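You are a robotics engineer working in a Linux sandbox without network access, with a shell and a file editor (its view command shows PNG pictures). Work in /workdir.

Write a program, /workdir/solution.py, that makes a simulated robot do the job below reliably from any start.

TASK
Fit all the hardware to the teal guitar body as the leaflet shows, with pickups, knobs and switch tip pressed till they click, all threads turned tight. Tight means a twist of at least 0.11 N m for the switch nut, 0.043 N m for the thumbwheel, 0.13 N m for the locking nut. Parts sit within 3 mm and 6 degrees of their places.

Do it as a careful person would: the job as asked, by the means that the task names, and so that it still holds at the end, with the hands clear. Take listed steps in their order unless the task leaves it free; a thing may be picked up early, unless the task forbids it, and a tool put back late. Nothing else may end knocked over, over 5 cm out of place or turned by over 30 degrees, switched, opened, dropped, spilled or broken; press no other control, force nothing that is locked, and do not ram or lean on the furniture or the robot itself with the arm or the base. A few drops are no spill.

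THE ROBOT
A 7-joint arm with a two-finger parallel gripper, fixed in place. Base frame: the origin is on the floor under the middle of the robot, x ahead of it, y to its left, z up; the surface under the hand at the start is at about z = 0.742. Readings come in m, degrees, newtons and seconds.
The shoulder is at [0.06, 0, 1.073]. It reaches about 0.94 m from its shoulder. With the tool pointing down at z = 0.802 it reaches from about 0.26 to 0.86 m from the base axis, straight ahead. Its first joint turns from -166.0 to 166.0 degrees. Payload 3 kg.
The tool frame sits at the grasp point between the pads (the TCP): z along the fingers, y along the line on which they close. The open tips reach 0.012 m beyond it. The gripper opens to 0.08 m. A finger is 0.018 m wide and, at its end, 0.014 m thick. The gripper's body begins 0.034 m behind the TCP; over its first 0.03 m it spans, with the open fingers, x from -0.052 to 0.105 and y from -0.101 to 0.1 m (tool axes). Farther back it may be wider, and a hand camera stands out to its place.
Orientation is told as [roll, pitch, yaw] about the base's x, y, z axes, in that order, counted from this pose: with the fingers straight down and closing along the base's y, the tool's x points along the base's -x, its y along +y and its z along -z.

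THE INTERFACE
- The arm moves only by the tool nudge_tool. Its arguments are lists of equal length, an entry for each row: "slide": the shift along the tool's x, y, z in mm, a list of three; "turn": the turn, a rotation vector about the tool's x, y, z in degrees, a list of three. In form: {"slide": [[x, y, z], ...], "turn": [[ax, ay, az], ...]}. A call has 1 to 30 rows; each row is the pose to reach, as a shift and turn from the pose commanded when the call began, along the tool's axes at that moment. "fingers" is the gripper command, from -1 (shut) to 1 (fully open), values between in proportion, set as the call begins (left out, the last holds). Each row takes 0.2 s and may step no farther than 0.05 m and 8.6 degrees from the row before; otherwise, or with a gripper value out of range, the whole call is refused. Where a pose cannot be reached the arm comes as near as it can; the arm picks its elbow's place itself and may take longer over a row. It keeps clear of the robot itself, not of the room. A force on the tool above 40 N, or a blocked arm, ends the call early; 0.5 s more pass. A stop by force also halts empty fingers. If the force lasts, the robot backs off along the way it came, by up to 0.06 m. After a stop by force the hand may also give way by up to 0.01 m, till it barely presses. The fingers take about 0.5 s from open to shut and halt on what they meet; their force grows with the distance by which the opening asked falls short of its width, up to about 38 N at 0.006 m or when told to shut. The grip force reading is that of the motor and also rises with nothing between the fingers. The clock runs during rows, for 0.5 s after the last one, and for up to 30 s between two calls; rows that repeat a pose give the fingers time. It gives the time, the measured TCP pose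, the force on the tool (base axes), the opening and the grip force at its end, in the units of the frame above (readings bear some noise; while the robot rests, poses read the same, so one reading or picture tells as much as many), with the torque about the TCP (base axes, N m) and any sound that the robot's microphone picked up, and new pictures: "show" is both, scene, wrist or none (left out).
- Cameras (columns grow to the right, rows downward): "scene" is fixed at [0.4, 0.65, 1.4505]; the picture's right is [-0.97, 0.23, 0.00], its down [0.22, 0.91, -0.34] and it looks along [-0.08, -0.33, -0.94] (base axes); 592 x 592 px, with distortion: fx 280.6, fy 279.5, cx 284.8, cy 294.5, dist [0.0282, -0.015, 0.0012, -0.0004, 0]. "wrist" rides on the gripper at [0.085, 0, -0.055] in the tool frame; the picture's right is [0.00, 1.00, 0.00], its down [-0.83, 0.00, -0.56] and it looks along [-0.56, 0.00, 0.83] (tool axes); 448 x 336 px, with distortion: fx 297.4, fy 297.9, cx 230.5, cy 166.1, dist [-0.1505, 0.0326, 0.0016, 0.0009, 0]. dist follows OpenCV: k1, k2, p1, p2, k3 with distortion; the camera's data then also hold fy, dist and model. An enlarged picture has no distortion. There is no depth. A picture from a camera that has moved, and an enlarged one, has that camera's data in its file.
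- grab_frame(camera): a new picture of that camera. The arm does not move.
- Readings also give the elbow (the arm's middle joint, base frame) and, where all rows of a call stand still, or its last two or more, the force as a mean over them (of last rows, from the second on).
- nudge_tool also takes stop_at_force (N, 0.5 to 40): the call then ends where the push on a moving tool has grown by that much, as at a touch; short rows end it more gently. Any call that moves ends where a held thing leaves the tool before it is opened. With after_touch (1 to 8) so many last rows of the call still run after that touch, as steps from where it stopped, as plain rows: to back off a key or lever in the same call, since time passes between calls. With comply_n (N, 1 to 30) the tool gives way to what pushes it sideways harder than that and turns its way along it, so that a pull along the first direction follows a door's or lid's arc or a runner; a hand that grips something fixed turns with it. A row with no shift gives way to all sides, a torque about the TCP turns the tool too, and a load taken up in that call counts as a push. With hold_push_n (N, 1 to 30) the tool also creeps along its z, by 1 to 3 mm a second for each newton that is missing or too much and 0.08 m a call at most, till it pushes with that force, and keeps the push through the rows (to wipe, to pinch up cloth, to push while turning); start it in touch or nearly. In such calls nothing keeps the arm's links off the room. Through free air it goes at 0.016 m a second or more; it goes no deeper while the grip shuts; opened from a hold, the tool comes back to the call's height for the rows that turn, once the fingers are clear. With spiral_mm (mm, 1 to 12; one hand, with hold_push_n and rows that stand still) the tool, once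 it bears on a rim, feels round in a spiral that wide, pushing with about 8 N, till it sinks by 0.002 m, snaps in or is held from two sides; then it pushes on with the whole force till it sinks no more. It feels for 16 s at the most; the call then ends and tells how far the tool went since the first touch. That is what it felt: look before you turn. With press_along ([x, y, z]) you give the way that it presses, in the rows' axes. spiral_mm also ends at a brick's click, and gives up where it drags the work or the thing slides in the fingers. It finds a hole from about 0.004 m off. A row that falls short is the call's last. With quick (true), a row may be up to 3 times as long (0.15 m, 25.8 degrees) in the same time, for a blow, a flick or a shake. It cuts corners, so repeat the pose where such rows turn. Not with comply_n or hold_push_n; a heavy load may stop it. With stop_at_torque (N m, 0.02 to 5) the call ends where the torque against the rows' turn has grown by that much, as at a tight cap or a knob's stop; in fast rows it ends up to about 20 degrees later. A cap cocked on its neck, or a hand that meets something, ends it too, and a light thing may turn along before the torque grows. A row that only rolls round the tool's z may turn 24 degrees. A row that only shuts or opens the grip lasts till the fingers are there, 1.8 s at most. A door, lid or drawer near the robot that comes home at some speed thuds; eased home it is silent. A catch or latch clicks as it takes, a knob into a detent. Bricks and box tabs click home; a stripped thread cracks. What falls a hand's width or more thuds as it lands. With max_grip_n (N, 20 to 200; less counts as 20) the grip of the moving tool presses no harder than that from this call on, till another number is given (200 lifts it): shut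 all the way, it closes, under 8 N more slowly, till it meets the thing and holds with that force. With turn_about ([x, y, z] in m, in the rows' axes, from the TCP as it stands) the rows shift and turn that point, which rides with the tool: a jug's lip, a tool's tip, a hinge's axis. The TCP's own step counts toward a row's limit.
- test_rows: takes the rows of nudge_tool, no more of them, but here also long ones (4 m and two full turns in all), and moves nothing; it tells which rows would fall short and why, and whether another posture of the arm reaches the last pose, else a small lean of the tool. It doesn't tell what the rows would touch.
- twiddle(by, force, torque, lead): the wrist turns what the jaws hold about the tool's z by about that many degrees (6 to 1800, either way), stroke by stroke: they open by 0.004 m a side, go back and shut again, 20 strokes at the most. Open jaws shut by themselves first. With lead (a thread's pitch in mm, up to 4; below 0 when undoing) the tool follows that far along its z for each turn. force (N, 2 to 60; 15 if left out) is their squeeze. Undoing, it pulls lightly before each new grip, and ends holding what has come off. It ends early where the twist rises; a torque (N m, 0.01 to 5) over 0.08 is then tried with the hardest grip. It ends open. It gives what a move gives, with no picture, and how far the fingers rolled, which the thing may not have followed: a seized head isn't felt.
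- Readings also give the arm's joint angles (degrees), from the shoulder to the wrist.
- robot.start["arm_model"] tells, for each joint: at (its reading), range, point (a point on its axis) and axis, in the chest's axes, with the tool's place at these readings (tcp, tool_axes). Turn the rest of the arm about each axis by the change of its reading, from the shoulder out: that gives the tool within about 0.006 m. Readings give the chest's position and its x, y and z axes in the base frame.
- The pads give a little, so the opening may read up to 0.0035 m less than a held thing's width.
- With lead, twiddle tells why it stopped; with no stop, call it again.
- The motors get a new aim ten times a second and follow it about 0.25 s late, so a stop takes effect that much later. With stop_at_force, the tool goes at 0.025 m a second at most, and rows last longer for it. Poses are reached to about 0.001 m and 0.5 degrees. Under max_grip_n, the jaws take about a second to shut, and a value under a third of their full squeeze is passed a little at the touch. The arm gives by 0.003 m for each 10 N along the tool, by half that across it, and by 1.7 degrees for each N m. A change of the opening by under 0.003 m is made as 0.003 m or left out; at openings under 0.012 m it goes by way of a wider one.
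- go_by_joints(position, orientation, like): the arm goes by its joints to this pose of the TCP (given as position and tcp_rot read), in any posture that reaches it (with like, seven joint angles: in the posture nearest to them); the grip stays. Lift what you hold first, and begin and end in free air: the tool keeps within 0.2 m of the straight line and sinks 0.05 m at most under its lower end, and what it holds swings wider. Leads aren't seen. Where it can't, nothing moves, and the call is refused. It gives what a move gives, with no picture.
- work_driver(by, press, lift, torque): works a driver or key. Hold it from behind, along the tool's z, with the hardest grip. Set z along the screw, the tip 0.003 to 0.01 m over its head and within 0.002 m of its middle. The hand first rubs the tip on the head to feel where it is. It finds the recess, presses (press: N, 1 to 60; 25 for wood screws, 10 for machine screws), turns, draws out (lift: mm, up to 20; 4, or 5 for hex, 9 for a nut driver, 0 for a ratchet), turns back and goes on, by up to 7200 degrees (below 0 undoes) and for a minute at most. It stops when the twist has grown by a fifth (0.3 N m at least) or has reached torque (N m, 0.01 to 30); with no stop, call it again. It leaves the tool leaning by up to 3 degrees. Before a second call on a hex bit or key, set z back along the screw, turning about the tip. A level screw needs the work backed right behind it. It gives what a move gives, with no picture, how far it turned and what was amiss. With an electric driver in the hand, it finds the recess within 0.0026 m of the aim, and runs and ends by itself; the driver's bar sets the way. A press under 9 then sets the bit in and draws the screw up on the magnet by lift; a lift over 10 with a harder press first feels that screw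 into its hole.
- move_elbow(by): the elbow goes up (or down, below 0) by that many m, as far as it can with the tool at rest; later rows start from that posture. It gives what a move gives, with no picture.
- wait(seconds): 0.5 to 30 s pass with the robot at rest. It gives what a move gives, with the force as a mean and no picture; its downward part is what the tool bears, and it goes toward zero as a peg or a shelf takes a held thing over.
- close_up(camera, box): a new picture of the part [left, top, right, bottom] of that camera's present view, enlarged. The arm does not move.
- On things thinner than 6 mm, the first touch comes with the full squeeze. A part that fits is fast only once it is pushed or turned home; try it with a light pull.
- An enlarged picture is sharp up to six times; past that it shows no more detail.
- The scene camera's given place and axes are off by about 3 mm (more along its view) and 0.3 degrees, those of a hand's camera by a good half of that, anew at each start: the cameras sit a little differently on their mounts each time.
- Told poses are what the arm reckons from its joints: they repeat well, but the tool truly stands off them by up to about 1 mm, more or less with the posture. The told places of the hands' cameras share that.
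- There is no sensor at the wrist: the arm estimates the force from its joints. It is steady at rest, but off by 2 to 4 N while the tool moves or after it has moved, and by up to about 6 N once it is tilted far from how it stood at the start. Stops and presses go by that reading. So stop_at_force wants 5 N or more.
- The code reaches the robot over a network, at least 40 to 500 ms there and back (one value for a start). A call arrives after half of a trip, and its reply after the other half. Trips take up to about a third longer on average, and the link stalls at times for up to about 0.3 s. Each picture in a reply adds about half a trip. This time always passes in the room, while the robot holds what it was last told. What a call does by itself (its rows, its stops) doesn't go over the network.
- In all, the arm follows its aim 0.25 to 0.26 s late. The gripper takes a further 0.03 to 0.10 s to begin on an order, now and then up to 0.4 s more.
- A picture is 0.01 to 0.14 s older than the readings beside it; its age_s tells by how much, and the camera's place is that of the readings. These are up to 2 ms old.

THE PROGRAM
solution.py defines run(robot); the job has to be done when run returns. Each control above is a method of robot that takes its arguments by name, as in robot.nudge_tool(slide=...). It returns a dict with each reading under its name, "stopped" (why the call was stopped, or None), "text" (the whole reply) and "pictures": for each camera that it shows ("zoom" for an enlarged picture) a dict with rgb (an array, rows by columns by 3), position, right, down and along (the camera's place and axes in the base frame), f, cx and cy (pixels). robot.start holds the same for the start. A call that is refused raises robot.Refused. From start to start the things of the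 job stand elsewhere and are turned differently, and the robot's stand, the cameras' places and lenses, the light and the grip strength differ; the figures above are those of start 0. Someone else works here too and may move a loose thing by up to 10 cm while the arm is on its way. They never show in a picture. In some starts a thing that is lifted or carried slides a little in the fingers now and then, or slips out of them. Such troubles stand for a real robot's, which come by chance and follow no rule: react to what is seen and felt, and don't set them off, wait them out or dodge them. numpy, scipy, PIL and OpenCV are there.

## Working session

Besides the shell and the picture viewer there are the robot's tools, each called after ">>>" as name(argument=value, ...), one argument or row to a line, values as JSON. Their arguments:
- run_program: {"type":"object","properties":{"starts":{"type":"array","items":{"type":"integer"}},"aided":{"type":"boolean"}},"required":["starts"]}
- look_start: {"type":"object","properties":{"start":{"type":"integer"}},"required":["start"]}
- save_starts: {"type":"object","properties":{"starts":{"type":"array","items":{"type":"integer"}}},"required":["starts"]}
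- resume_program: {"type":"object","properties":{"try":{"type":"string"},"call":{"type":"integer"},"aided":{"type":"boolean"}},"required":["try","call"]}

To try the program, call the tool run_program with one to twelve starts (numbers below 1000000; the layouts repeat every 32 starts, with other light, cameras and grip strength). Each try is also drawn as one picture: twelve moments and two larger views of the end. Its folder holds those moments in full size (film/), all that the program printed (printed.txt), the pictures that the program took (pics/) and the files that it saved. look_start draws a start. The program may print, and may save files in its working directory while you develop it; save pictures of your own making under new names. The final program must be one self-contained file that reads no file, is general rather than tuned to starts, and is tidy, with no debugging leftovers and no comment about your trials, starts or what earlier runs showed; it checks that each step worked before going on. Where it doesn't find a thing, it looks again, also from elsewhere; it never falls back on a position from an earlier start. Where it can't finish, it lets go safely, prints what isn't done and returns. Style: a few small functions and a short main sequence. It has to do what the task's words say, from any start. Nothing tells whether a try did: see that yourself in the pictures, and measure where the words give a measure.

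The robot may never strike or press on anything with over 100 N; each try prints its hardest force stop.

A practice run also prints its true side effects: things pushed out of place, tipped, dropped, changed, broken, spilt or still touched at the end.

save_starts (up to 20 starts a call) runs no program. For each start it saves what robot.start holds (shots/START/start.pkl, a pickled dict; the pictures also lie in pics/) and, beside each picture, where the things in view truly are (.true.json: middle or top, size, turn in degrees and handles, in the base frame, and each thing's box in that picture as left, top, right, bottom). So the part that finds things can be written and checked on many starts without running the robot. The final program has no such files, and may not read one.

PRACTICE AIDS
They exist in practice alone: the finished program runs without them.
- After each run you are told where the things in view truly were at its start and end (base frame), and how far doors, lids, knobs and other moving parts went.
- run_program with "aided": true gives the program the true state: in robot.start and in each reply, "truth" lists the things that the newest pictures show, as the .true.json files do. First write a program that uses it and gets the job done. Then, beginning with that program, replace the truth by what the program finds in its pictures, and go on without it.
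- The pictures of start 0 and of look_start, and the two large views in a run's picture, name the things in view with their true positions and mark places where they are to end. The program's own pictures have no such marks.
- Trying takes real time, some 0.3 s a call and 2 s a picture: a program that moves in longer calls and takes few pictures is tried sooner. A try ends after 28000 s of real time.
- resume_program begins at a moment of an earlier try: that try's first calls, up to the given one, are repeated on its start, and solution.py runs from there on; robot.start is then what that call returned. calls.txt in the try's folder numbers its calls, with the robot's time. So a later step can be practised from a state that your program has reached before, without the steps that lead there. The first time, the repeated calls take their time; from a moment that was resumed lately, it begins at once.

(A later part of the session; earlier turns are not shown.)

```bash
cd /workdir; ls runs | tail -20; for d in runs/025_start*; do echo == $d; grep -nE "TROUBLE|aim|pulled|pop|snap|push|again" $d/log.txt | cut -c1-200 | head -40; done
```

```text
022_start94
023_start103
023_start107
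023_start108
023_start110
023_start118
023_start119
023_start120
023_start122
023_start123
023_start126
023_start29
023_start97
024_start126
025_start29
025_start35
025_start36
025_start38
025_start39
025_start61
== runs/025_start29
23:   169  118   lower -> True w 17.1 part at [66.4 36.7  9.6] tilt 0 yaw -9 place [66.3 36.9 -0. ] aim [0. 0.]
38:   296  170   lower -> True w 17.1 part at [ 66.4 -37.1   9.6] tilt 0 yaw -12 place [ 66.6 -37.3  -0. ] aim [0. 0.]
52:   434  222   lower -> True w 13.3 part at [116.3  41.3   5.2] tilt 0 yaw -28 place [115.7  41.2  -0.1] aim [0. 0.]
63:   471  247   lower -> True w 13.6 part at [115.8 -40.5   5.1] tilt 0 yaw -101 place [115.7 -40.7  -0.4] aim [0. 0.]
72:   504  268   lower -> True w 17.5 part at [115.7   0.6  16.9] tilt 0 yaw 180 place [115.7   0.2  -0.2] aim [0. 0.]
82:   532  289   lower -> True w 16.8 part at [115.7  41.   30.8] tilt 0 yaw 19 place [115.7  41.2  -0.1] aim [0. 0.]
103:   729  356   lower -> True w 17.1 part at [116.2 -41.   30.8] tilt 0 yaw 75 place [115.7 -40.7  -0.4] aim [0. 0.]
117:   880  414   lower -> True w 12.3 part at [66.8  0.1 14.3] tilt 0 yaw 0 place [66.6 -0.1  0.1] aim [0. 0.]
134:   954  456   lower -> True w 34.7 part at [16.   0.5 -2. ] tilt 0 yaw -0 place [15.7  0.  -0.1] aim [0. 0.]
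136:   958  458   heard snap
156:  1025  502   lower -> True w 29.4 part at [-74.1   0.1  -1.5] tilt 0 yaw 180 place [-74.6   0.2  -0.2] aim [0. 0.]
158:  1029  504   heard snap
174:  1085  538   spiral stopped in row 1: it sank and bears again, or is held from two sides; the commanded pose is now the measured one 0.0, 1.0]] | stopped in row 1: it sank and bears again, or is 
176:  1095  547   lower -> True w 47.9 part at [15.9  0.1  4.5] tilt 0 yaw -0 place [15.6  0.1 -0.1] aim [-0. -0.]
186:  1132  573   lower -> True w 43.0 part at [-74.5   0.4   4. ] tilt 0 yaw 0 place [-74.4  -0.1  -0.2] aim [0. 0.]
== runs/025_start35
23:   180  114   lower -> True w 34.5 part at [15.4  0.4 -1.4] tilt 0 yaw -180 place [15.3 -1.   0.5] aim [0. 0.]
25:   184  116   heard snap
44:   254  157   lower -> True w 29.2 part at [-74.6  -0.6  -0.7] tilt 0 yaw 0 place [-74.7  -1.4   0.2] aim [0. 0.]
46:   258  159   heard snap
58:   299  184   lower -> True w 47.6 part at [15.3 -0.9  4.3] tilt 0 yaw -0 place [15.5 -1.8  0.6] aim [0. 0.]
71:   352  214   spiral stopped in row 1: it sank and bears again, or is held from two sides; the commanded pose is now the measured one 0]] | stopped in row 1: it sank and bears again, or is held fro
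72:   354  216   lower -> True w 42.8 part at [-75.1  -1.3   4.8] tilt 1 yaw -0 place [-74.7  -2.    0.3] aim [0. 0.]
== runs/025_start36
32:   183  140   spiral stopped in row 1: it sank and bears again, or is held from two sides; the commanded pose is now the measured one 0]] | stopped in row 1: it sank and bears again, or is held fro
34:   186  142   lower -> True w 34.6 part at [14.9  0.2 -1.1] tilt 1 yaw 180 place [15.9  1.1  0.6] aim [0. 0.]
36:   189  144   heard snap
69:   402  265   spiral stopped in row 1: it sank and bears again, or is held from two sides; the commanded pose is now the measured one 0]] | stopped in row 1: it sank and bears again, or is held fro
71:   404  267   lower -> True w 29.3 part at [-74.9  -0.3  -0.6] tilt 0 yaw -0 place [-74.1   1.1   0.3] aim [0. 0.]
73:   408  269   heard snap
87:   450  296   spiral stopped in row 1: it sank and bears again, or is held from two sides; the commanded pose is now the measured one 001, 1.0]] | stopped in row 1: it sank and bears again, or is h
88:   451  298   lower -> True w 47.9 part at [14.2 -1.   4.4] tilt 0 yaw -0 place [15.9  0.9  0.8] aim [0. 0.]
100:   488  327   lower -> False w 42.8 part at [-74.1  -0.7  19. ] tilt 12 yaw -1 place [-74.    0.8   1. ] aim [-0.  -0.7]
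111:   535  355   spiral stopped in row 1: it sank and bears again, or is held from two sides; the commanded pose is now the measured one 0]] | stopped in row 1: it sank and bears again, or is held fr
112:   537  357   lower -> True w 42.8 part at [-75.6  -1.    4.5] tilt 0 yaw 180 place [-74.    0.6   0.9] aim [-0.  -0.7]
== runs/025_start38
31:   268  135   lower -> True w 34.6 part at [14.8  0.  -1.3] tilt 0 yaw 180 place [14.3 -0.9  0.5] aim [0. 0.]
33:   272  137   heard snap
53:   370  180   lower -> True w 29.4 part at [-75.3  -0.5  -1.2] tilt 0 yaw 0 place [-76.   -1.2   0.4] aim [0. 0.]
55:   374  182   heard snap
69:   430  209   spiral stopped in row 1: it sank and bears again, or is held from two sides; the commanded pose is now the measured one 0]] | stopped in row 1: it sank and bears again, or is held fro
70:   432  211   lower -> True w 47.9 part at [15.1 -0.8  4.9] tilt 0 yaw -0 place [14.2 -1.4  0.6] aim [0. 0.]
81:   482  237   lower -> True w 43.0 part at [-75.9  -1.3   4.8] tilt 0 yaw -0 place [-76.   -1.7   0.4] aim [0. 0.]
== runs/025_start39
22:   163  115   lower -> True w 34.6 part at [15.2  0.4 -1.2] tilt 0 yaw 0 place [15.1  0.   0.5] aim [0. 0.]
24:   167  117   heard snap
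43:   239  157   lower -> True w 29.4 part at [-75.3  -0.1  -0.9] tilt 0 yaw 180 place [-75.2   0.2   0. ] aim [0. 0.]
45:   243  159   heard snap
57:   281  184   lower -> True w 47.8 part at [14.3 -0.1  5. ] tilt 0 yaw 0 place [15.1  0.1  0.4] aim [0. 0.]
60:   304  198   pulled 2 2
70:   340  223   lower -> False w 42.9 part at [-74.3  -1.7  19.2] tilt 12 yaw 1 place [-75.   -0.1   0.2] aim [ 0.  -0.7]
81:   388  250   spiral stopped in row 1: it sank and bears again, or is held from two sides; the commanded pose is now the measured one 0]] | stopped in row 1: it sank and bears again, or is held fro
82:   390  252   lower -> True w 42.9 part at [-74.9  -0.8   4. ] tilt 0 yaw -180 place [-75.   -0.2   0.4] aim [ 0.  -0.7]
85:   412  266   pulled 2 2
== runs/025_start61
29:   225  135   lower -> True w 34.4 part at [15.1  0.5 -1.2] tilt 0 yaw -180 place [15.3  1.3  0.4] aim [0. 0.]
31:   229  137   heard snap
51:   308  181   spiral stopped in row 1: it sank and bears again, or is held from two sides; the commanded pose is now the measured one 0]] | stopped in row 1: it sank and bears again, or is held fro
54:   312  185   lower -> False w 29.4 part at [-74.5  -1.7  23.9] tilt 13 yaw 0 place [-74.8   1.3   0.2] aim [ 0.  -0.7]
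69:   370  220   lower -> True w 29.4 part at [-74.8  -0.4  -1. ] tilt 0 yaw 0 place [-74.9   1.3   0.2] aim [-0.  -1.4]
74:   377  224   heard snap
87:   429  257   lower -> True w 47.9 part at [15.   1.7  6.3] tilt 0 yaw -0 place [15.3  1.1  0.6] aim [-0.  -0.7]
99:   473  286   lower -> False w 42.8 part at [-75.1   0.2  19.1] tilt 12 yaw -0 place [-75.1   1.3   0.7] aim [-0.  -0.7]
110:   524  315   lower -> False w 42.8 part at [-75.8   0.1  19.4] tilt 12 yaw -180 place [-75.2   1.4   0.7] aim [ 0.  -1.4]
120:   565  336   lower -> False w 0.0 empty place [-75.1   1.4   0.8] aim [ 0.  -1.4]
140:   697  403   lower -> True w 42.8 part at [-74.8   0.3   4.6] tilt 0 yaw 180 place [-75.1   1.4   0.8] aim [ 0.  -1.4]
```

```bash
cd /workdir/src; cat j_fit.py
```

```text
# ---------------------------------------------------------------- fitting

TWISTS = (0.19, 0.16, 0.135)  # N m, each more than any thread needs; the pads may slip before the first
TURNS = 6  # from a thread's start to its end


def over(part, place, height):
    """The tool pose that holds the load upright at this height over its place."""
    rotation = turn(swing(upright(90) @ part.frame[:3, 2], Z)) @ upright(90)
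    if not part.shape.round:
        askew = wrapped(2 * (heading(place[:3, 1]) - heading(rotation @ part.frame[:3, 1]))) / 2
        rotation = turn(Z * askew) @ rotation
    return pose(place[:3, 3] + Z * height - rotation @ part.frame[:3, 3], rotation)


def sink(bench, step, place):
    """Push the load down from just over its seat, feeling round if it lands on the rim; tells whether it went on."""
    arm, part, clicks = bench.arm, bench.load, bench.arm.clicks

    def height():
        return (arm.tool @ part.frame)[2, 3] - place[2, 3]

    arm.move(over(part, place, step.over + 7), pace=8)
    arm.move(over(part, place, step.over + 2.5), pace=4)
    for attempt, force in enumerate((7, 14, 14, 14)):
        if attempt > 1:
            if step.hitch and height() < step.over - 1.2:
                break
            arm.feel()
        beyond = 1 if step.action == "lay" else 6
        arm.move(shifted(arm.tool, Z * (step.touch - beyond - height())), pace=2, stop_at_force=force)
        if height() < step.touch + 1.8 or arm.clicks > clicks or not holding(bench):
            return holding(bench)
    arm.rise(step.over + 10 - height(), pace=6)
    return False


def lower(bench, step, place, aim):
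    """Bring the load onto its seat; where it tips because one end has caught, the aim is shifted to suit."""
    part = bench.load
    arrived = travel(bench, over(part, place, step.over + 14))
    for attempt in range(5 if step.hitch else 3):
        if not holding(bench) or not arrived:
            return False
        measure_load(bench)
        length = (bench.arm.tool @ part.frame)[:3, 1]
        if attempt and abs(length[2]) > 0.025:
            aim += step.hitch * np.sign(length[2]) * length * (1, 1, 0)
        if not held_plainly(part):
            return False
        if sink(bench, step, shifted(place, aim)):
            return True
    return False


def press(arm, clicks):
    """Press down, harder each time, until there is one more click than counted."""
    for force in (12, 20, 30):
        arm.move(shifted(arm.tool, -Z * 22), pace=1.5, stop_at_force=force)
        if arm.clicks > clicks:
            break


def push(bench, part, clicks):
    """Press a part home with the shut fingertips."""
    top = part.frame[:3, 3] + Z * part.shape.size[2] / 2
    if touch_down(bench, pose(top + Z * 12, upright(90)), 0):
        press(bench.arm, clicks)


def screw(arm, step, place, height):
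    """Run a threaded part down in long strokes, then tighten it; tells whether the twist was felt."""
    kind, pitch = KINDS[step.name], (step.touch - step.home) / TURNS
    width = kind.shape.size[0]

    def centre(height, yaw):
        arm.move(pose(place[:3, 3] + Z * (height + kind.lift), upright(yaw)), pace=8, opening=width + 9)

    centre(height, 90)
    for _ in range(int((height - step.home) / pitch * 360 / 285)):
        arm.roll(-185 - arm.wrist, 0, width + 9)
        arm.rows([pose(place[:3, 3] + Z * (height + kind.lift), upright(arm.posture(arm.tool)[6]))])
        arm.roll(285, pitch * 285 / 360, width - 4)
        height -= pitch * 285 / 360
    arm.roll(-45 - arm.wrist, 0, width + 9)
    for twist in TWISTS:
        centre(step.home + 0.7, 135)
        arm.note(arm.robot.twiddle(by=480 if twist == TWISTS[0] else 140, force=32, torque=twist, lead=pitch))
        if "torque asked" in arm.stopped:
            return True
    return False


def finish(bench, step, place, part, clicks):
    """Fasten a part that sits on its seat and look whether it is home."""
    arm, height = bench.arm, step.touch
    for attempt in range(3):
        if step.action == "screw":
            fast = screw(arm, step, place, height)
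        else:
            if attempt:
                push(bench, part, clicks)
            fast = step.action == "lay" or arm.clicks > clicks
        arm.rise(40)
        part.frame, part.score = shifted(place, Z * (step.home if fast else height)), 1
        if not inspect(bench, part):
            if fast and step.action != "lay":
                return True
            bench.lose(part, place[:3, 3])
            return False
        x, y, height = part.frame[:3, 3] - place[:3, 3]
        seated = np.hypot(x, y) < 4.5 and part.tilt < 6
        clicked = fast and step.action == "press"
        if fast and seated and height < step.home + 2 or clicked and attempt:
            return True
        if step.action == "lay" or not (seated or clicked):
            bench.loose.append(part)
            return False
    raise Trouble(f"the {step.name} would not go home")


def press_again(bench, clicks):
    """Press the fitted parts home again, the nearest first, if one of them has been heard to pop out."""
    pressed = [part for step, part in zip(STEPS, bench.fitted) if step.action == "press"]
    for part in sorted(pressed, key=lambda part: apart(part.frame, bench.fitted[-1].frame)):
        if bench.arm.clicks < clicks:
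            push(bench, part, bench.arm.clicks)
            bench.arm.rise(40)
    if bench.arm.clicks < clicks:
        raise Trouble("a pressed part has popped out")


def assemble(bench, step):
    """Do one step of the leaflet."""
    arm, place, aim = bench.arm, measure_place(bench, step), np.zeros(3)
    due = arm.clicks + (step.action == "press")
    for _ in range(6):
        part, clicks = fetch(bench, step.name), arm.clicks
        if lower(bench, step, place, aim):
            if step.action == "press":
                press(arm, clicks)
            release(bench)
            if finish(bench, step, place, part, clicks):
                part.frame, part.score = shifted(place, Z * step.home), 1
                bench.fitted.append(part)
                return press_again(bench, due)
        elif holding(bench):
            set_down(bench)
            place = measure_place(bench, step, afresh=True)
    raise Trouble(f"the {step.name} would not go onto its place")


def withdraw(bench):
    """Put down what is held and take the hand clear."""
    if holding(bench):
        set_down(bench)
    travel(bench, pose((0, -120, 200), upright(90)))


def run(robot):
    bench = Bench(robot)
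    try:
        find_body(bench)
    except Trouble as trouble:
        return print(f"Nothing is fitted: {trouble}.")
    try:
        find_leaflet(bench)
        for centre in PATCHES[:4]:
            survey(bench, centre)
        for step in STEPS:
            assemble(bench, step)
        print("All the hardware is fitted.")
    except (Trouble, robot.Refused) as trouble:
        left = ", ".join(step.name for step in STEPS[len(bench.fitted):])
        print(f"Stopped: {trouble}. Still to be fitted: {left or 'nothing else'}.")
    withdraw(bench)
```

```bash
cd /workdir; sed -n 55,90p runs/025_start39/log.txt | cut -c1-220; echo; sed -n 85,145p runs/025_start61/log.txt | cut -c1-220; cat dev/y1.py
```

```text
   272  179   pick -> True shut 47.8 w 47.8 part at [-317.2  -37.2    8.6] tilt 0 yaw 91
   277  181   measure_load -> [ 0.2 -0.  10. ] axis [0.2 0.2 0. ] was [ 0.  -0.  10.1] w 47.8 [0.74, 0.73, 0.23, 0.2, 0.07] [large ring err [ 0.5  0.3 -0.4] tilt 0 yaw 1]
   281  184   lower -> True w 47.8 part at [14.3 -0.1  5. ] tilt 0 yaw 0 place [15.1  0.1  0.4] aim [0. 0.]
   289  190   inspect -> large ring True score 0.63 [0.67, 0.67, 0.64, 0.63] [14.8  0.   3. ] tilt 0 yaw 0 [large ring err [0.6 0.6 0.6] tilt 0 yaw 1]
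   289  190   finish -> True
   304  198   pulled 2 2
   304  198  assemble -> cpu 49 real 489
   304  198  assemble ==== small ring (-74.7, 0, 0)
   309  202   measure_seat -> (-74.7, 0, 0) off [-0.3 -0.1  0.2] yaw 0.2 [0.5]
   316  207   inspect -> small ring True score 0.85 [0.86, 0.86, 0.86, 0.85] [-316.4 -104.8  -26.2] tilt 0 yaw 91 [small ring err [0.3 0.6 0.4] tilt 0 yaw 91]
   316  207   plan_grasp -> cost 26 lean 0 yaw 181 open 50 [ 0.  -0.  11.2] axis [0. 0. 0.] depths [0.  1.6 2.5] reach -40
   326  212   pick -> True shut 42.9 w 42.9 part at [-316.3 -105.8    8.8] tilt 0 yaw 91
   331  215   measure_load -> [ 0.3 -0.  10.9] axis [0.1 0.4 0. ] was [ 0.2 -0.  10.7] w 42.9 [0.66, 0.26, 0.23, 0.26, 0.09] [small ring err [ 0.3 -0.3  0.7] tilt 0 yaw 0]
   335  218   stop touch at [-74.6   1.2  23.4]
   340  223   measure_load -> [ 2.1  0.1 11.7] axis [-0.3 12.   0. ] was [ 0.3 -0.  10.9] w 42.9 [0.22, 0.12, 0.28, 0.19, 0.08] [small ring err [-0.1 -1.8 -1.2] tilt 7 yaw 0]
   340  223   lower -> False w 42.9 part at [-74.3  -1.7  19.2] tilt 12 yaw 1 place [-75.   -0.1   0.2] aim [ 0.  -0.7]
   340  223   set_down 
   346  226    measure_load -> [ 1.6  0.  12.3] axis [-0.2 11.8  0. ] was [ 2.1  0.1 11.7] w 42.9 [0.22, 0.21, 0.12, 0.09, 0.13] [small ring err [ 1.6  0.5 -1.7] tilt 5 yaw 120]
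   350  228    stop touch at [ 72.5 -99.3  16.9]
   358  234   measure_seat -> (-74.7, 0, 0) off [-0.3 -0.2  0.4] yaw 0.2 [0.5]
   364  238   inspect -> small ring True score 0.72 [0.76, 0.76, 0.74, 0.73] [  70.8 -100.4    2.9] tilt 0 yaw 120 [small ring err [ 0.7 -0.1  0.4] tilt 0 yaw 120]
   364  238   plan_grasp -> cost 0 lean 0 yaw 30 open 50 [-0. -0. 10.] axis [0. 0. 0.] depths [0. 0. 0.] reach -20
   376  243   pick -> True shut 42.9 w 42.9 part at [  70.4 -100.5   37.5] tilt 0 yaw 120
   378  245   measure_load -> [ 0.4 -0.  10. ] axis [0.4 0.8 0. ] was [-0.  -0.  10.4] w 42.9 [0.66, 0.22, 0.24, 0.26, 0.08] [small ring err [0.1 0.8 0.1] tilt 0 yaw -180]
   382  248   stop touch at [-75.5  -1.4  23.6]
   384  249   stop touch at [-75.8  -0.5  23.7]
   388  250   spiral stopped in row 1: it sank and bears again, or is held from two sides; the commanded pose is now the measured one 0]] | stopped in row 1: it sank and bears again, or is held from two sides; the comman
   390  252   lower -> True w 42.9 part at [-74.9  -0.8   4. ] tilt 0 yaw -180 place [-75.   -0.2   0.4] aim [ 0.  -0.7]
   398  258   inspect -> small ring True score 0.59 [0.62, 0.59, 0.19, 0.2, 0.11, 0.14] [-74.7  -0.6   2.9] tilt 0 yaw 0 [small ring err [0.2 0.  0.4] tilt 0 yaw -180]
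   398  258   finish -> True
   412  266   pulled 2 2
   412  266  assemble -> cpu 51 real 604

   422  252   measure_load -> [-1.6  0.1 10.6] axis [0.1 3.3 0. ] was [ 0.9 -0.  10.1] w 47.9 [0.34, 0.13, 0.26, 0.14, 0.09] [large ring err [ 0.1  2.4 -0.9] tilt 6 yaw 0]
   426  255   stop touch at [15.1 -1.5 23.3]
   429  257   lower -> True w 47.9 part at [15.   1.7  6.3] tilt 0 yaw -0 place [15.3  1.1  0.6] aim [-0.  -0.7]
   437  263   inspect -> large ring True score 0.62 [0.66, 0.66, 0.64, 0.62] [15.9 -0.   3.8] tilt 0 yaw 0 [large ring err [ 0.2 -0.1  0.8] tilt 0 yaw 0]
   437  263   finish -> True
   437  263  assemble -> cpu 52 real 628
   437  263  assemble ==== small ring (-74.7, 0, 0)
   444  267   measure_seat -> (-74.7, 0, 0) off [-0.4  0.   0.7] yaw -0.1 [0.5]
   451  271   inspect -> small ring True score 0.81 [0.85, 0.85, 0.81, 0.81] [-290.5  -80.9  -25.6] tilt 0 yaw 90 [small ring err [-0.2 -0.4  0.4] tilt 0 yaw 90]
   451  271   plan_grasp -> cost 33 lean 0 yaw 180 open 50 [ 0.   0.  11.2] axis [0. 0. 0.] depths [0.  3.8 3.9] reach -25
   460  276   pick -> True shut 42.8 w 42.8 part at [-289.8  -81.4    9.8] tilt 0 yaw 90
   463  278   measure_load -> [ 0.3 -0.  10.7] axis [0.2 0.1 0. ] was [ 0.1  0.  11. ] w 42.8 [0.61, 0.22, 0.25, 0.24, 0.1] [small ring err [-0.3 -0.1 -0.1] tilt 0 yaw 0]
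   468  281   stop touch at [-74.9   2.1  19.2]
   473  286   measure_load -> [ 1.9  0.1 11.8] axis [-0.1 12.   0. ] was [ 0.3 -0.  10.7] w 42.8 [0.21, 0.19, 0.28, 0.13, 0.11] [small ring err [ 0.4 -1.8 -1.9] tilt 7 yaw 0]
   473  286   lower -> False w 42.8 part at [-75.1   0.2  19.1] tilt 12 yaw -0 place [-75.1   1.3   0.7] aim [-0.  -0.7]
   473  286   set_down 
   479  288    measure_load -> [ 2.4  0.3 11.4] axis [-0.7 12.   0. ] was [ 1.9  0.1 11.8] w 42.8 [0.28, 0.21, 0.13, 0.1, 0.05] [small ring err [ 2.   1.4 -1.5] tilt 5 yaw 119]
   483  290    stop touch at [ 72.2 -99.6  15.3]
   493  296   measure_seat -> (-74.7, 0, 0) off [-0.5  0.1  0.7] yaw -0.1 [0.5]
   499  300   inspect -> small ring True score 0.69 [0.71, 0.71, 0.69, 0.69] [  70.7 -101.     3.4] tilt 0 yaw 120 [small ring err [ 0.4 -0.   0.5] tilt 0 yaw 120]
   499  300   plan_grasp -> cost 3 lean 0 yaw 30 open 50 [-0.  0. 10.] axis [0. 0. 0.] depths [0. 0. 0.] reach -13
   511  305   pick -> True shut 42.8 w 42.8 part at [  70.2 -100.7   38.3] tilt 0 yaw 120
   514  307   measure_load -> [ 0.4 -0.  12.6] axis [-0.2  0.1  0. ] was [-0.2 -0.  10.4] w 42.8 [0.64, 0.57, 0.23, 0.26, 0.11] [small ring err [ 0.4 -0.4  0.4] tilt 0 yaw -180]
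   519  310   stop touch at [-75.6   2.1  20.7]
   524  315   measure_load -> [ 1.9  0.1 13.3] axis [-0.2 11.8  0. ] was [ 0.4 -0.  12.6] w 42.8 [0.25, 0.16, 0.3, 0.14, 0.14] [small ring err [ 0.5 -1.2 -1.5] tilt 7 yaw -180]
   524  315   lower -> False w 42.8 part at [-75.8   0.1  19.4] tilt 12 yaw -180 place [-75.2   1.4   0.7] aim [ 0.  -1.4]
   524  315   set_down 
   529  317    measure_load -> [ 2.2  0.3 13.1] axis [-0.7 11.8  0. ] was [ 1.9  0.1 13.3] w 42.8 [0.29, 0.21, 0.11, 0.21, 0.05] [small ring err [ 2.3  0.3 -1.5] tilt 5 yaw -60]
   534  319    stop touch at [ 72.7 -99.   15.3]
   544  325   measure_seat -> (-74.7, 0, 0) off [-0.4  0.1  0.8] yaw -0.1 [0.5]
   551  330   inspect -> small ring True score 0.70 [0.72, 0.72, 0.7, 0.7] [  70.7 -100.2    3.4] tilt 0 yaw -61 [small ring err [ 0.4 -0.7  0.5] tilt 0 yaw -61]
   551  330   plan_grasp -> cost 3 lean 0 yaw 29 open 50 [-0.  0. 10.] axis [0. 0. 0.] depths [0. 0. 0.] reach -13
   563  335   pick -> True shut 42.8 w 42.8 part at [  70.8 -100.6   38.3] tilt 0 yaw -61
   565  336   stop stopped in row 9: the held thing left the tool; the commanded pose is  at [-75.3   1.   38.3]
   565  336   travel -> MISSED [-75.1   0.9  37.7] at [-75.3   1.   38.3] joints [55.4, 22.4, -1.9, 130.9, 1.4, 26.7, 7.9]
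   565  336   lower -> False w 0.0 empty place [-75.1   1.4   0.8] aim [ 0.  -1.4]
   565  336   survey [-75.   1.] ('small ring',)
   584  356   survey -> cpu 72 clutter 23378 washer 0.22 [-176  -12  -28] 90; small ring 0.19 [-57 -12  19] 92; small ring 0.17 [-34 -18  24] 87; spacer 0.16 [-115  -21    0] 89; washer 0.16 [-27 -22  11] 90
   616  362   inspect -> small ring True score 0.74 [0.13, 0.25, 0.21, 0.25, 0.17, 0.16] [-47.6 -15.1   9.2] tilt 16 yaw 168 [small ring err [-0.4 -0.2  0.2] tilt 15 yaw -12]
   616  362   plan_grasp -> cost 69 lean 17 yaw 75 open 52 [-24.2   1.1  16.9] axis [-8.8 16.1  0. ] depths [0.1 0.7 3.7] reach -15
   625  364   unwind [82.0, 13.0, -43.6, 128.7, 13.3, 42.0, -9.4] [37.2, 9.6, 1.4, 128.6, -0.3, 41.9, 0.1]
   630  367   stop touch at [-52.4 -43.4  19.6]
   635  371   pick -> True shut 43.3 w 43.3 part at [-46.5 -15.   42.9] tilt 7 yaw 166
   635  371   set_down 
   640  373    measure_load -> [-24.2   0.   17.8] axis [-0. 16.  0.] was [-24.2   0.   17.8] w 43.0 [0.26, 0.1, 0.03, 0.06, 0.05] [small ring err [0.4 1.2 0.2] tilt 10 yaw 106]
   644  375    stop touch at [ 99.9 -92.4  17.1]
   653  379   unwind [-0.7, 12.7, 39.6, 127.9, -11.5, 43.2, 8.0] [35.7, 9.6, 3.0, 128.6, -0.8, 41.9, 0.5]
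   662  383   inspect -> small ring True score 0.75 [0.77, 0.77, 0.77, 0.75] [  72.8 -101.5    3.3] tilt 0 yaw -73 [small ring err [0.3 0.2 0.3] tilt 0 yaw 107]
   662  383   plan_grasp -> cost 3 lean 0 yaw 17 open 50 [-0. -0. 10.] axis [0. 0. 0.] depths [0. 0. 0.] reach -12
   670  387   stop stopped in row 1: the force on the tool passed its limit at 40 N (the  at [  72.9 -102.5   13.5]
   672  389   pick -> False shut 52.9 w 50.8 empty
   680  393   inspect -> small ring True score 0.74 [0.76, 0.76, 0.77, 0.75] [  72.9 -102.7    3.4] tilt 0 yaw -73 [small ring err [-0.2 -0.4  0.4] tilt 0 yaw 107]
   680  393   plan_grasp -> cost 3 lean 0 yaw 197 open 50 [ 0.  0. 10.] axis [0. 0. 0.] depths [0. 0. 0.] reach -12
   688  398   pick -> True shut 42.8 w 42.8 part at [  72.5 -102.9   38.3] tilt 0 yaw -73
   692  400   measure_load -> [ 0.3 -0.  12.5] axis [-0.2  0.4  0. ] was [-0.3  0.   9.7] w 42.8 [0.64, 0.44, 0.23, 0.24, 0.08] [small ring err [ 0.1 -1.1  0. ] tilt 0 yaw 0]
   697  403   lower -> True w 42.8 part at [-74.8   0.3   4.6] tilt 0 yaw 180 place [-75.1   1.4   0.8] aim [ 0.  -1.4]
   706  409   inspect -> small ring True score 0.54 [0.59, 0.56, 0.54, 0.21, 0.24, 0.12] [-74.7   0.3   3.7] tilt 0 yaw -0 [small ring err [ 0.8 -0.3  0.7] tilt 0 yaw 0]
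   706  409   finish -> True
   706  409  assemble -> cpu 76 real 893

_mp=measure_place
def measure_place(b,step,afresh=False):
    p=_mp(b,step,afresh); bias={29:(0,0),61:(0,1.3),35:(0,-1.3),36:(0.9,1.1),38:(-0.9,-1.1),39:(0,0)}[H['start']]
    return shifted(p,np.r_[bias,0]) if step.hitch else p
_pa=press_again
def press_again(b,due):
    if H['start']==39 and 'ring' in b.fitted[-1].name:
        a=b.arm; f=b.fitted[-1].frame; t=pose((*f[:2,3],19.5),upright(90)); w=35 if 'large' in b.fitted[-1].name else 30
        travel(b,shifted(t,Z*30),opening=w+7); a.move(t,pace=4); a.grip(0); a.rise(4.5,pace=1,rest=2); a.grip(w+7); a.rise(30); log('pulled',a.clicks,due)
    _pa(b,due)
```

```bash
cd /workdir/src; cat c_job.py h_look.py
```

```text
# ---------------------------------------------------------------- the job

# colour: warmth, greenness and brightness; lift: the TCP's height over the part's middle in a plain grasp;
# bore: the hole that tells the lower end from the upper one
Kind = collections.namedtuple("Kind", "shape colour lift bore", defaults=[0])
BRASS, AMBER, BLACK = (0.70, 0.19, 5.3), (0.92, 0.17, 5.0), (0.02, 0, 4.35)
CHROME, CREAM, TEAL = (0.06, 0, 5.1), (0.21, 0.06, 5.48), (-0.23, 0.2, 5.25)
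KINDS = {
    "thumbwheel": Kind(cylinder(19, 6, 4.5, 4.5), BRASS, 9),
    "spacer": Kind(cylinder(15, 10, 7.9, 7.9), BLACK, 9),
    "tailpiece": Kind(tailpiece(), CHROME, 7),
    "locking nut": Kind(cylinder(18, 14), CHROME, 13, 6.5),
    "bridge": Kind(bridge(), (0.18, 0.02, 5.0), 8),
    "bridge pickup": Kind(pickup(35, 85, 10.45), BLACK, 17),
    "neck pickup": Kind(pickup(30, 68, 9.85), CHROME, 17),
    "large ring": Kind(ring(49, 101, 36.1, 86.1), CREAM, 10),
    "small ring": Kind(ring(44, 84, 31.1, 69.1), CREAM, 10),
    "washer": Kind(Shape(0.9).block(rod(33, -0.8, 0.8, 0.5)).mark(6.2, Z * 0.8), CREAM, 9),
    "switch nut": Kind(cylinder(19, 7, 12.7, 12.7), CHROME, 9.5),
    "switch tip": Kind(cylinder(10.4, 17), AMBER, 11, 4.4),
    "volume knob": Kind(cylinder(25, 14.5, 14.9), AMBER, 10, 6.5),
    "tone knob": Kind(cylinder(25, 14.5, 14.9), BLACK, 10, 6.5)}

Seat = collections.namedtuple("Seat", "shape spot")
POSTS = [Seat(peg(rod(3.88, 2, 18.6, 1), rod(9.05, 0, 2)), (66, y, 0)) for y in (37, -37)]
STUDS = [Seat(peg(rod(5.96, 18.2, 28.2, 1), rod(7, 0, 18.2)), (115, y, 0)) for y in (41, -41)]
CAVITIES = [Seat(cavity(36, 86), (15.3, 0, 0)), Seat(cavity(31, 69), (-74.7, 0, 0))]
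WHEELS = [Seat(peg(rod(3.88, 8, 18.6, 1), rod(19, 2, 8, 0.6, 0.6)), post.spot) for post in POSTS]
PICKUPS = [Seat(pickup(35, 85, 10.45, -2.8), CAVITIES[0].spot), Seat(pickup(30, 68, 9.85, -2.8), CAVITIES[1].spot)]
SWITCH = Seat(peg(rod(3.82, 16, 24.3, 1), rod(6, 7.9, 16), rod(10, 6.6, 7.9), rod(11.5, 0, 6.6)), (-128.8, -88, 0))
LEVER = Seat(peg(rod(3.82, 16, 24.3, 1), rod(6, 9.5, 16)), SWITCH.spot)
POTS = [Seat(peg(rod(5.95, 2.6, 13.8, 1)), (x, y, 0))
        for x, y in ((11.1, 87.7), (57, 109.7), (108.9, 112.7), (154.8, 85.8))]

# over, touch and home: the heights of the part's middle as it passes the top of its seat, where it has come down
# and when it is home; hitch: how far to aim toward an end of the part that has caught on the seat
Step = collections.namedtuple("Step", "name seats action over touch home hitch", defaults=[0])
STEPS = [
    *(Step("thumbwheel", [post], "screw", 21.6, 9.5, 5.0) for post in POSTS),
    *(Step("spacer", [stud], "lay", 33.2, 5.0, 5.0) for stud in STUDS),
    Step("tailpiece", STUDS, "lay", 35.7, 17.4, 17.4),
    *(Step("locking nut", [stud], "screw", 35.2, 31.4, 25.2) for stud in STUDS),
    Step("bridge", WHEELS, "lay", 25.1, 14.5, 14.5),
    Step("bridge pickup", CAVITIES[:1], "press", 13.0, -1.3, -2.8, -0.7),
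    Step("neck pickup", CAVITIES[1:], "press", 13.0, -1.3, -2.8, -0.7),
    Step("large ring", PICKUPS[:1], "lay", 13.0, 4.9, 2.5, 0.7),
    Step("small ring", PICKUPS[1:], "lay", 13.0, 4.9, 2.5, 0.7),
    Step("washer", [SWITCH], "lay", 25.1, 5.6, 0.8),
    Step("switch nut", [SWITCH], "screw", 27.8, 11.6, 5.1),
    Step("switch tip", [LEVER], "press", 32.8, 27.3, 24.8),
    *(Step("volume knob", [pot], "press", 21.0, 12.3, 10.8) for pot in POTS[::2]),
    *(Step("tone knob", [pot], "press", 21.0, 12.3, 10.8) for pot in POTS[1::2])]

BODY_TOP, TABLE, CAVITY_FLOOR = 783.5, -43.5, -15.5
OUTLINE = np.array([
    (183, 102), (166, 123), (150, 135), (125, 144), (104, 147), (62, 140), (0, 109), (-29, 100), (-50, 102),
    (-103, 121), (-124, 122), (-142, 117), (-156, 107), (-159, 96), (-154, 87), (-132, 69), (-130, 55), (-139, 43),
    (-165, 27), (-169, -30), (-155, -44), (-152, -54), (-162, -67), (-191, -84), (-192, -99), (-174, -117),
    (-149, -124), (-125, -124), (-62, -102), (-33, -100), (-9, -108), (31, -135), (59, -144), (103, -145),
    (143, -133), (162, -117), (176, -96), (195, -28), (199, 7), (197, 53)], float)
# what the hand keeps out of, as x range, y range and height: the valves, their rack, the tray's rim, the mat, the wall
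KEEP_OUT = [((-620, -478), (68, 112), 66), ((-620, -438), (41, 110), -19), ((-427, -419), (-143, -17), -12),
            ((-206, 206), (-153, 153), -41), ((-720, 720), (330, 380), 600)]
# the outline of the two leaflets, and roughly where they stand
LEAFLET, LEAFLET_SPOTS = leaflet(), [(10, 169, -38.5), (-652, 169, -38.5)]
# the outline of the two boards that the parts are laid out on, and roughly where they lie
BOARD, BOARD_SPOTS = Shape(3.0).mark(1, (0, 0, 0), core=(69, 151)), [(290, 0, -36.5), (-290, 0, -36.5)]
# the stretches of the bench that are searched, and a free place on the body to set a part down
PATCHES = [(320, -55), (320, 165), (-320, 165), (-320, -55), (0, -55), (0, 60), (-540, -55), (540, -55), (540, 165)]
REST = np.array([72.0, -100.0, 0.0])


# ---------------------------------------------------------------- finding the body, the seats and the parts

def teal_patch(picture):
    """How well, and at what pose in the base frame, the body's outline covers teal in a plain picture."""
    axis = np.arange(-1000, 1000, 5.0)
    rays = grid(axis, axis, [BODY_TOP - 6]).reshape(len(axis), -1, 3) - np.array(picture["position"]) * 1000
    rays = rays @ np.c_[picture["right"], picture["down"]] / np.maximum(rays @ picture["along"], 1)[..., None]
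    bend = np.polyval([picture["dist"][1], picture["dist"][0], 1], np.minimum((rays ** 2).sum(-1, keepdims=True), 2.2))
    pixels = np.clip((picture["cx"], picture["cy"]) + picture["f"] * rays * bend, -9, 9999)
    inside = ((pixels > 0) & (pixels < picture["rgb"].shape[1::-1])).all(-1)
    hue, saturation, value = cv2.split(cv2.cvtColor(lookup(picture["rgb"], pixels), cv2.COLOR_RGB2HSV))
    teal = (inside & (hue > 50) & (hue < 93) & (saturation > 45) & (value > 50)).T.astype(np.float32)
    fits = []
    for yaw in range(0, 360, 3):
        corners = np.int32((OUTLINE @ turn(Z * yaw)[:2, :2].T / 5 + 50) * 16)
        body = cv2.fillPoly(np.zeros((101, 101), np.float32), [corners], 1, shift=4)
        rim = cv2.dilate(body, np.ones((9, 9))) - body
        _, score, _, spot = cv2.minMaxLoc(cv2.filter2D(teal, -1, body / body.sum() - 0.7 * rim / rim.sum()))
        fits.append((score, pose((*axis[list(spot)], BODY_TOP), turn(Z * yaw))))
    return best(fits)


def sight_body(arm):
    """The body's rough pose from the scene camera, or else from the hand camera as the arm looks about."""
    start, fits = arm.tool, [teal_patch(arm.robot.start["pictures"]["scene"])]
    for sweep in (-25, 25, -50, 50):
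        if best(fits)[0] > 0.45:
            break
        arm.move(pose(rotation=turn(Z * sweep)) @ start)
        fits += [teal_patch(arm.robot.grab_frame(camera=camera)["pictures"][camera]) for camera in ("scene", "wrist")]
    return best(fits)[1]


def calibrate(bench):
    """Find how the hand camera sits on its mount from a sight of the finger pads against the body."""
    arm, fits = bench.arm, []
    for yaw in (180, 90, 20):
        travel(bench, pose((50, 0, 85), upright(yaw) @ turn(Y * 44)), rest=2, opening=80)
        shape = pads(arm.width)
        views = [arm.shoot_hand(Y * side * (arm.width / 2 + 7) + grid(*[(-14, 14)] * 3)) for side in (-1, 1)]
        seen = slide(shape, pose(), views, (7, 7, 7), 1.0)
        fits.append(refine(shape, seen, views, (1, 0.8) + FINE, (3, 3, 3, 0.02, 0.02, 0.02), pose()))
        if fits[-1][0] > 0.55:
            break
    arm.mount = inverse(best(fits)[1]) @ LENS


def find_body(bench):
    """Make the body's frame the working one, fixed by the two pickup cavities."""
    arm, outlines = bench.arm, Shape(2.0)
    for seat in CAVITIES:
        outlines.add(pose(seat.spot), *seat.shape.edges[::2].transpose(1, 0, 2))
    arm.rebase(sight_body(arm))
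    calibrate(bench)
    for span in (60, 90, 120):
        views = sum(photograph(bench, [outlines.box(pose(), (span - 10, span - 10, 0))], 240 + span, 22, 2), [])
        guesses = [slide(outlines, pose(rotation=turn(Z * yaw)), views, (span, span, 0), 3.0) for yaw in range(-6, 7, 3)]
        support, body = best(refine(outlines, guess, views, (3, 2) + COARSE, FLAT) for guess in guesses)
        if support > 0.45:
            top = apply(body, grid(np.linspace(-110, 60, 18), (-55, 55), [0]))
            bench.cast = np.mean([view.colour(top) for view in views], axis=0) - TEAL
            return arm.rebase(pose(body[:3, 3], turn(Z * heading(body[:3, 0]))))
    raise Trouble("the guitar body was not found")


def find_leaflet(bench):
    """Measure where the leaflet stands, for the hand to keep clear of it."""
    nominal, views = bench.leaflet, []
    for x in (-70, 70, 0):
        travel(bench, pose((x, -90, 200), upright(90) @ turn(Y * -20)), rest=2)
        views.append(bench.arm.shoot(LEAFLET.box(nominal, 40)))
        guesses = [slide(LEAFLET, nominal @ pose(rotation=turn(Z * yaw)), views, (45, 27, 0), 3.0) for yaw in (-3, 0, 3)]
        support, frame = best(refine(LEAFLET, guess, views, (4, 3, 2) + COARSE, FLAT) for guess in guesses)
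        if support > 0.3 and len(views) > 1:
            return bench.place_leaflet(frame)


def measure_seat(bench, seat):
    """Measure from close by where a post, stud, shaft or cavity stands; the body creeps as it is worked on."""
    nominal = pose(seat.spot + bench.creep)
    for count, span in ((2, 3.5), (3, 6), (4, 10)):
        views = close_views(bench, seat.shape, nominal, span + 3.5, count)
        guess = slide(seat.shape, nominal, views, (span, span, 1.5), 0.7)
        support, frame = refine(seat.shape, guess, views, FINE, (3, 3, 1, 0.1, 0.1, 0.1 if seat.shape.round else 1))
        if support > 0.3:
            bench.seats[seat], bench.creep = frame, (frame[:3, 3] - seat.spot) * (1, 1, 0)
        if seat in bench.seats:
            return
    raise Trouble("the next part's place on the body was not found")


def measure_place(bench, step, afresh=False):
    """The pose on the body's top over which a step's part belongs."""
    for seat in step.seats:
        if afresh or seat not in bench.seats:
            measure_seat(bench, seat)
    frames = [bench.seats[seat] for seat in step.seats]
    along = frames[0][:3, 3] - frames[1][:3, 3] if len(frames) == 2 else frames[0][:3, 1]
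    return pose(np.mean(frames, axis=0)[:3, 3], turn(Z * (heading(along) - 90)))


def map_boards(bench, views, centre):
    """Note where a board lies, if it reaches well into this patch."""
    for spot in BOARD_SPOTS:
        if np.abs(spot[:2] - centre).max() < 100:
            guesses = [slide(BOARD, pose(spot, turn(Z * yaw)), views, (60, 90, 0), 4.0) for yaw in range(-12, 13, 3)]
            support, frame = best(refine(BOARD, guess, views, (4, 3, 2) + COARSE, FLAT) for guess in guesses)
            if support > 0.38:
                frame[2, 3] = spot[2]
                bench.boards[spot] = apply(frame, grid(np.arange(-69, 70, 1.4), np.arange(-151, 152, 1.4), [0]))


def make_out(bench, volume, wanted):
    """The missing parts that a volume may hold; a place that one part explains is not tried for another."""
    missing, tries, found = bench.missing(), collections.Counter({wanted: -14}), []
    for _, name, place in ranked((place[0][0], name, place)
                                 for name in missing for place in volume.places(KINDS[name], bench.cast, 40)):
        taken = any(part.score > 0.5 and part.covers(place[0][1][:3, 3], 3) for part in found + bench.fitted)
        if not taken and tries[name] < missing[name] + 6:
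            tries[name] += 1
            score, frame = volume.fit(KINDS[name], bench.cast, place)
            found.append(Part(name, frame, score))
    return [part for part in found if part.score > 0.15
            and -10 < part.lowest - bench.heights[map_cells(part.frame[:3, 3])] < 30]


def survey(bench, centre, wanted=None):
    """Photograph a patch of the bench and bring the parts and obstacles known in it up to date."""
    half, centre = 160, np.clip(centre, (-560, -150), (560, 200))
    if abs(centre[0]) < 270:
        centre[1] = min(centre[1], 90)
    floors = (TABLE, -23, -2) if abs(centre[0]) < 300 else (TABLE,)
    quarters = [grid((-15 * i, half * i), (-15 * j, half * j), (TABLE, floors[-1] + 25)) + (*centre, 0)
                for i in (-1, 1) for j in (-1, 1)]
    groups, found = photograph(bench, quarters, 385, 24, 4), []
    if len(groups) < 2:
        return
    map_boards(bench, sum(groups, []), centre)
    for floor in floors[::-1]:
        volume = Volume(groups, centre, half, floor)
        found += make_out(bench, volume, wanted)
    found += [part for part in bench.loose if np.abs(part.frame[:2, 3] - centre).max() > half - 60]
    bench.loose = []
    for part in sorted(found, key=lambda part: -part.score):
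        rivals = [other for other in bench.loose if other.score > 0.42 or other.name == part.name] + bench.fitted
        if len(bench.likely(part.name)) < (12 if part.name == wanted else 6) and not any(map(part.overlaps, rivals)):
            bench.loose.append(part)
    bench.clutter = np.concatenate([points[(np.abs(points[:, :2] - centre).max(1) < half - 25) == fresh]
                                    for points, fresh in ((bench.clutter, False), (volume.ridges(), True))])


def fit_closely(bench, part, views):
    """The best fit of a part near its supposed pose; the worse it fits, the more poses are tried."""
    kind, shape = part.kind, part.shape

    def settle(guess):
        return refine(shape, slide(shape, guess, views, (4, 4, 3), 1.0), views, COARSE[2:], FREE, judge=evenly)

    def polish(fit):
        frame = refine(shape, fit[1], views, FINE, FREE)[1]
        support = refine(shape, frame, views, (0.3, 0.25, 0.25), FREE, judge=evenly)[0]
        support *= 0.75 if bench.sunk(apply(frame, shape.points)) else 1
        return support * likeness(kind, [frame], views, bench.cast)[0] ** 0.3, frame

    fits = [polish(settle(part.frame))]
    if fits[0][0] < 0.6:
        floor = max(part.lowest - 11, TABLE)
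        volume = Volume([[view] for view in views], part.frame[:2, 3], shape.size[1] / 2 + 25, floor)
        fits += [polish(volume.fit(kind, bench.cast, place)) for place in volume.places(kind, bench.cast, 16)[:2]]
    if best(fits)[0] < 0.45:
        fits += map(polish, ranked(map(settle, attitudes(shape, best(fits)[1])))[:4])
    return best(fits)


def inspect(bench, part):
    """Measure a part from close by; tells whether it is there."""
    views = close_views(bench, part.shape, part.frame, 12, 2 if part.tilt < 15 and part.score > 0.4 else 3)
    if len(views) < 2:
        return False
    part.score, frame = fit_closely(bench, part, views)
    if part.score < 0.3 or apply(frame, part.shape.points)[:, 2].min() < TABLE - 4:
        return False
    part.frame = right_way_up(part.kind, frame, views)
    return True


def locate(bench, name):
    """A loose part of this name, measured from close by; the search widens until one is found."""
    patches, refuted = list(PATCHES[:4] * bool(bench.fitted) + PATCHES[4:]), []
    for _ in range(45):
        part = next((part for part in bench.likely(name)
                     if sum(apart(part.frame, frame) < 15 for frame in refuted) < 2), None)
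        promising = part is not None and part.score > 0.4
        if bench.leads.get(name) and not promising:
            survey(bench, bench.leads[name].pop(), name)
        elif part:
            if inspect(bench, part):
                return part
            refuted += [part.frame] * (1 if promising else 2)
            bench.loose.remove(part)
            if promising:
                bench.lose(part, part.frame[:3, 3])
        elif patches:
            survey(bench, patches.pop(0), name)
        else:
            break
    raise Trouble(f"no {name} was found")
```

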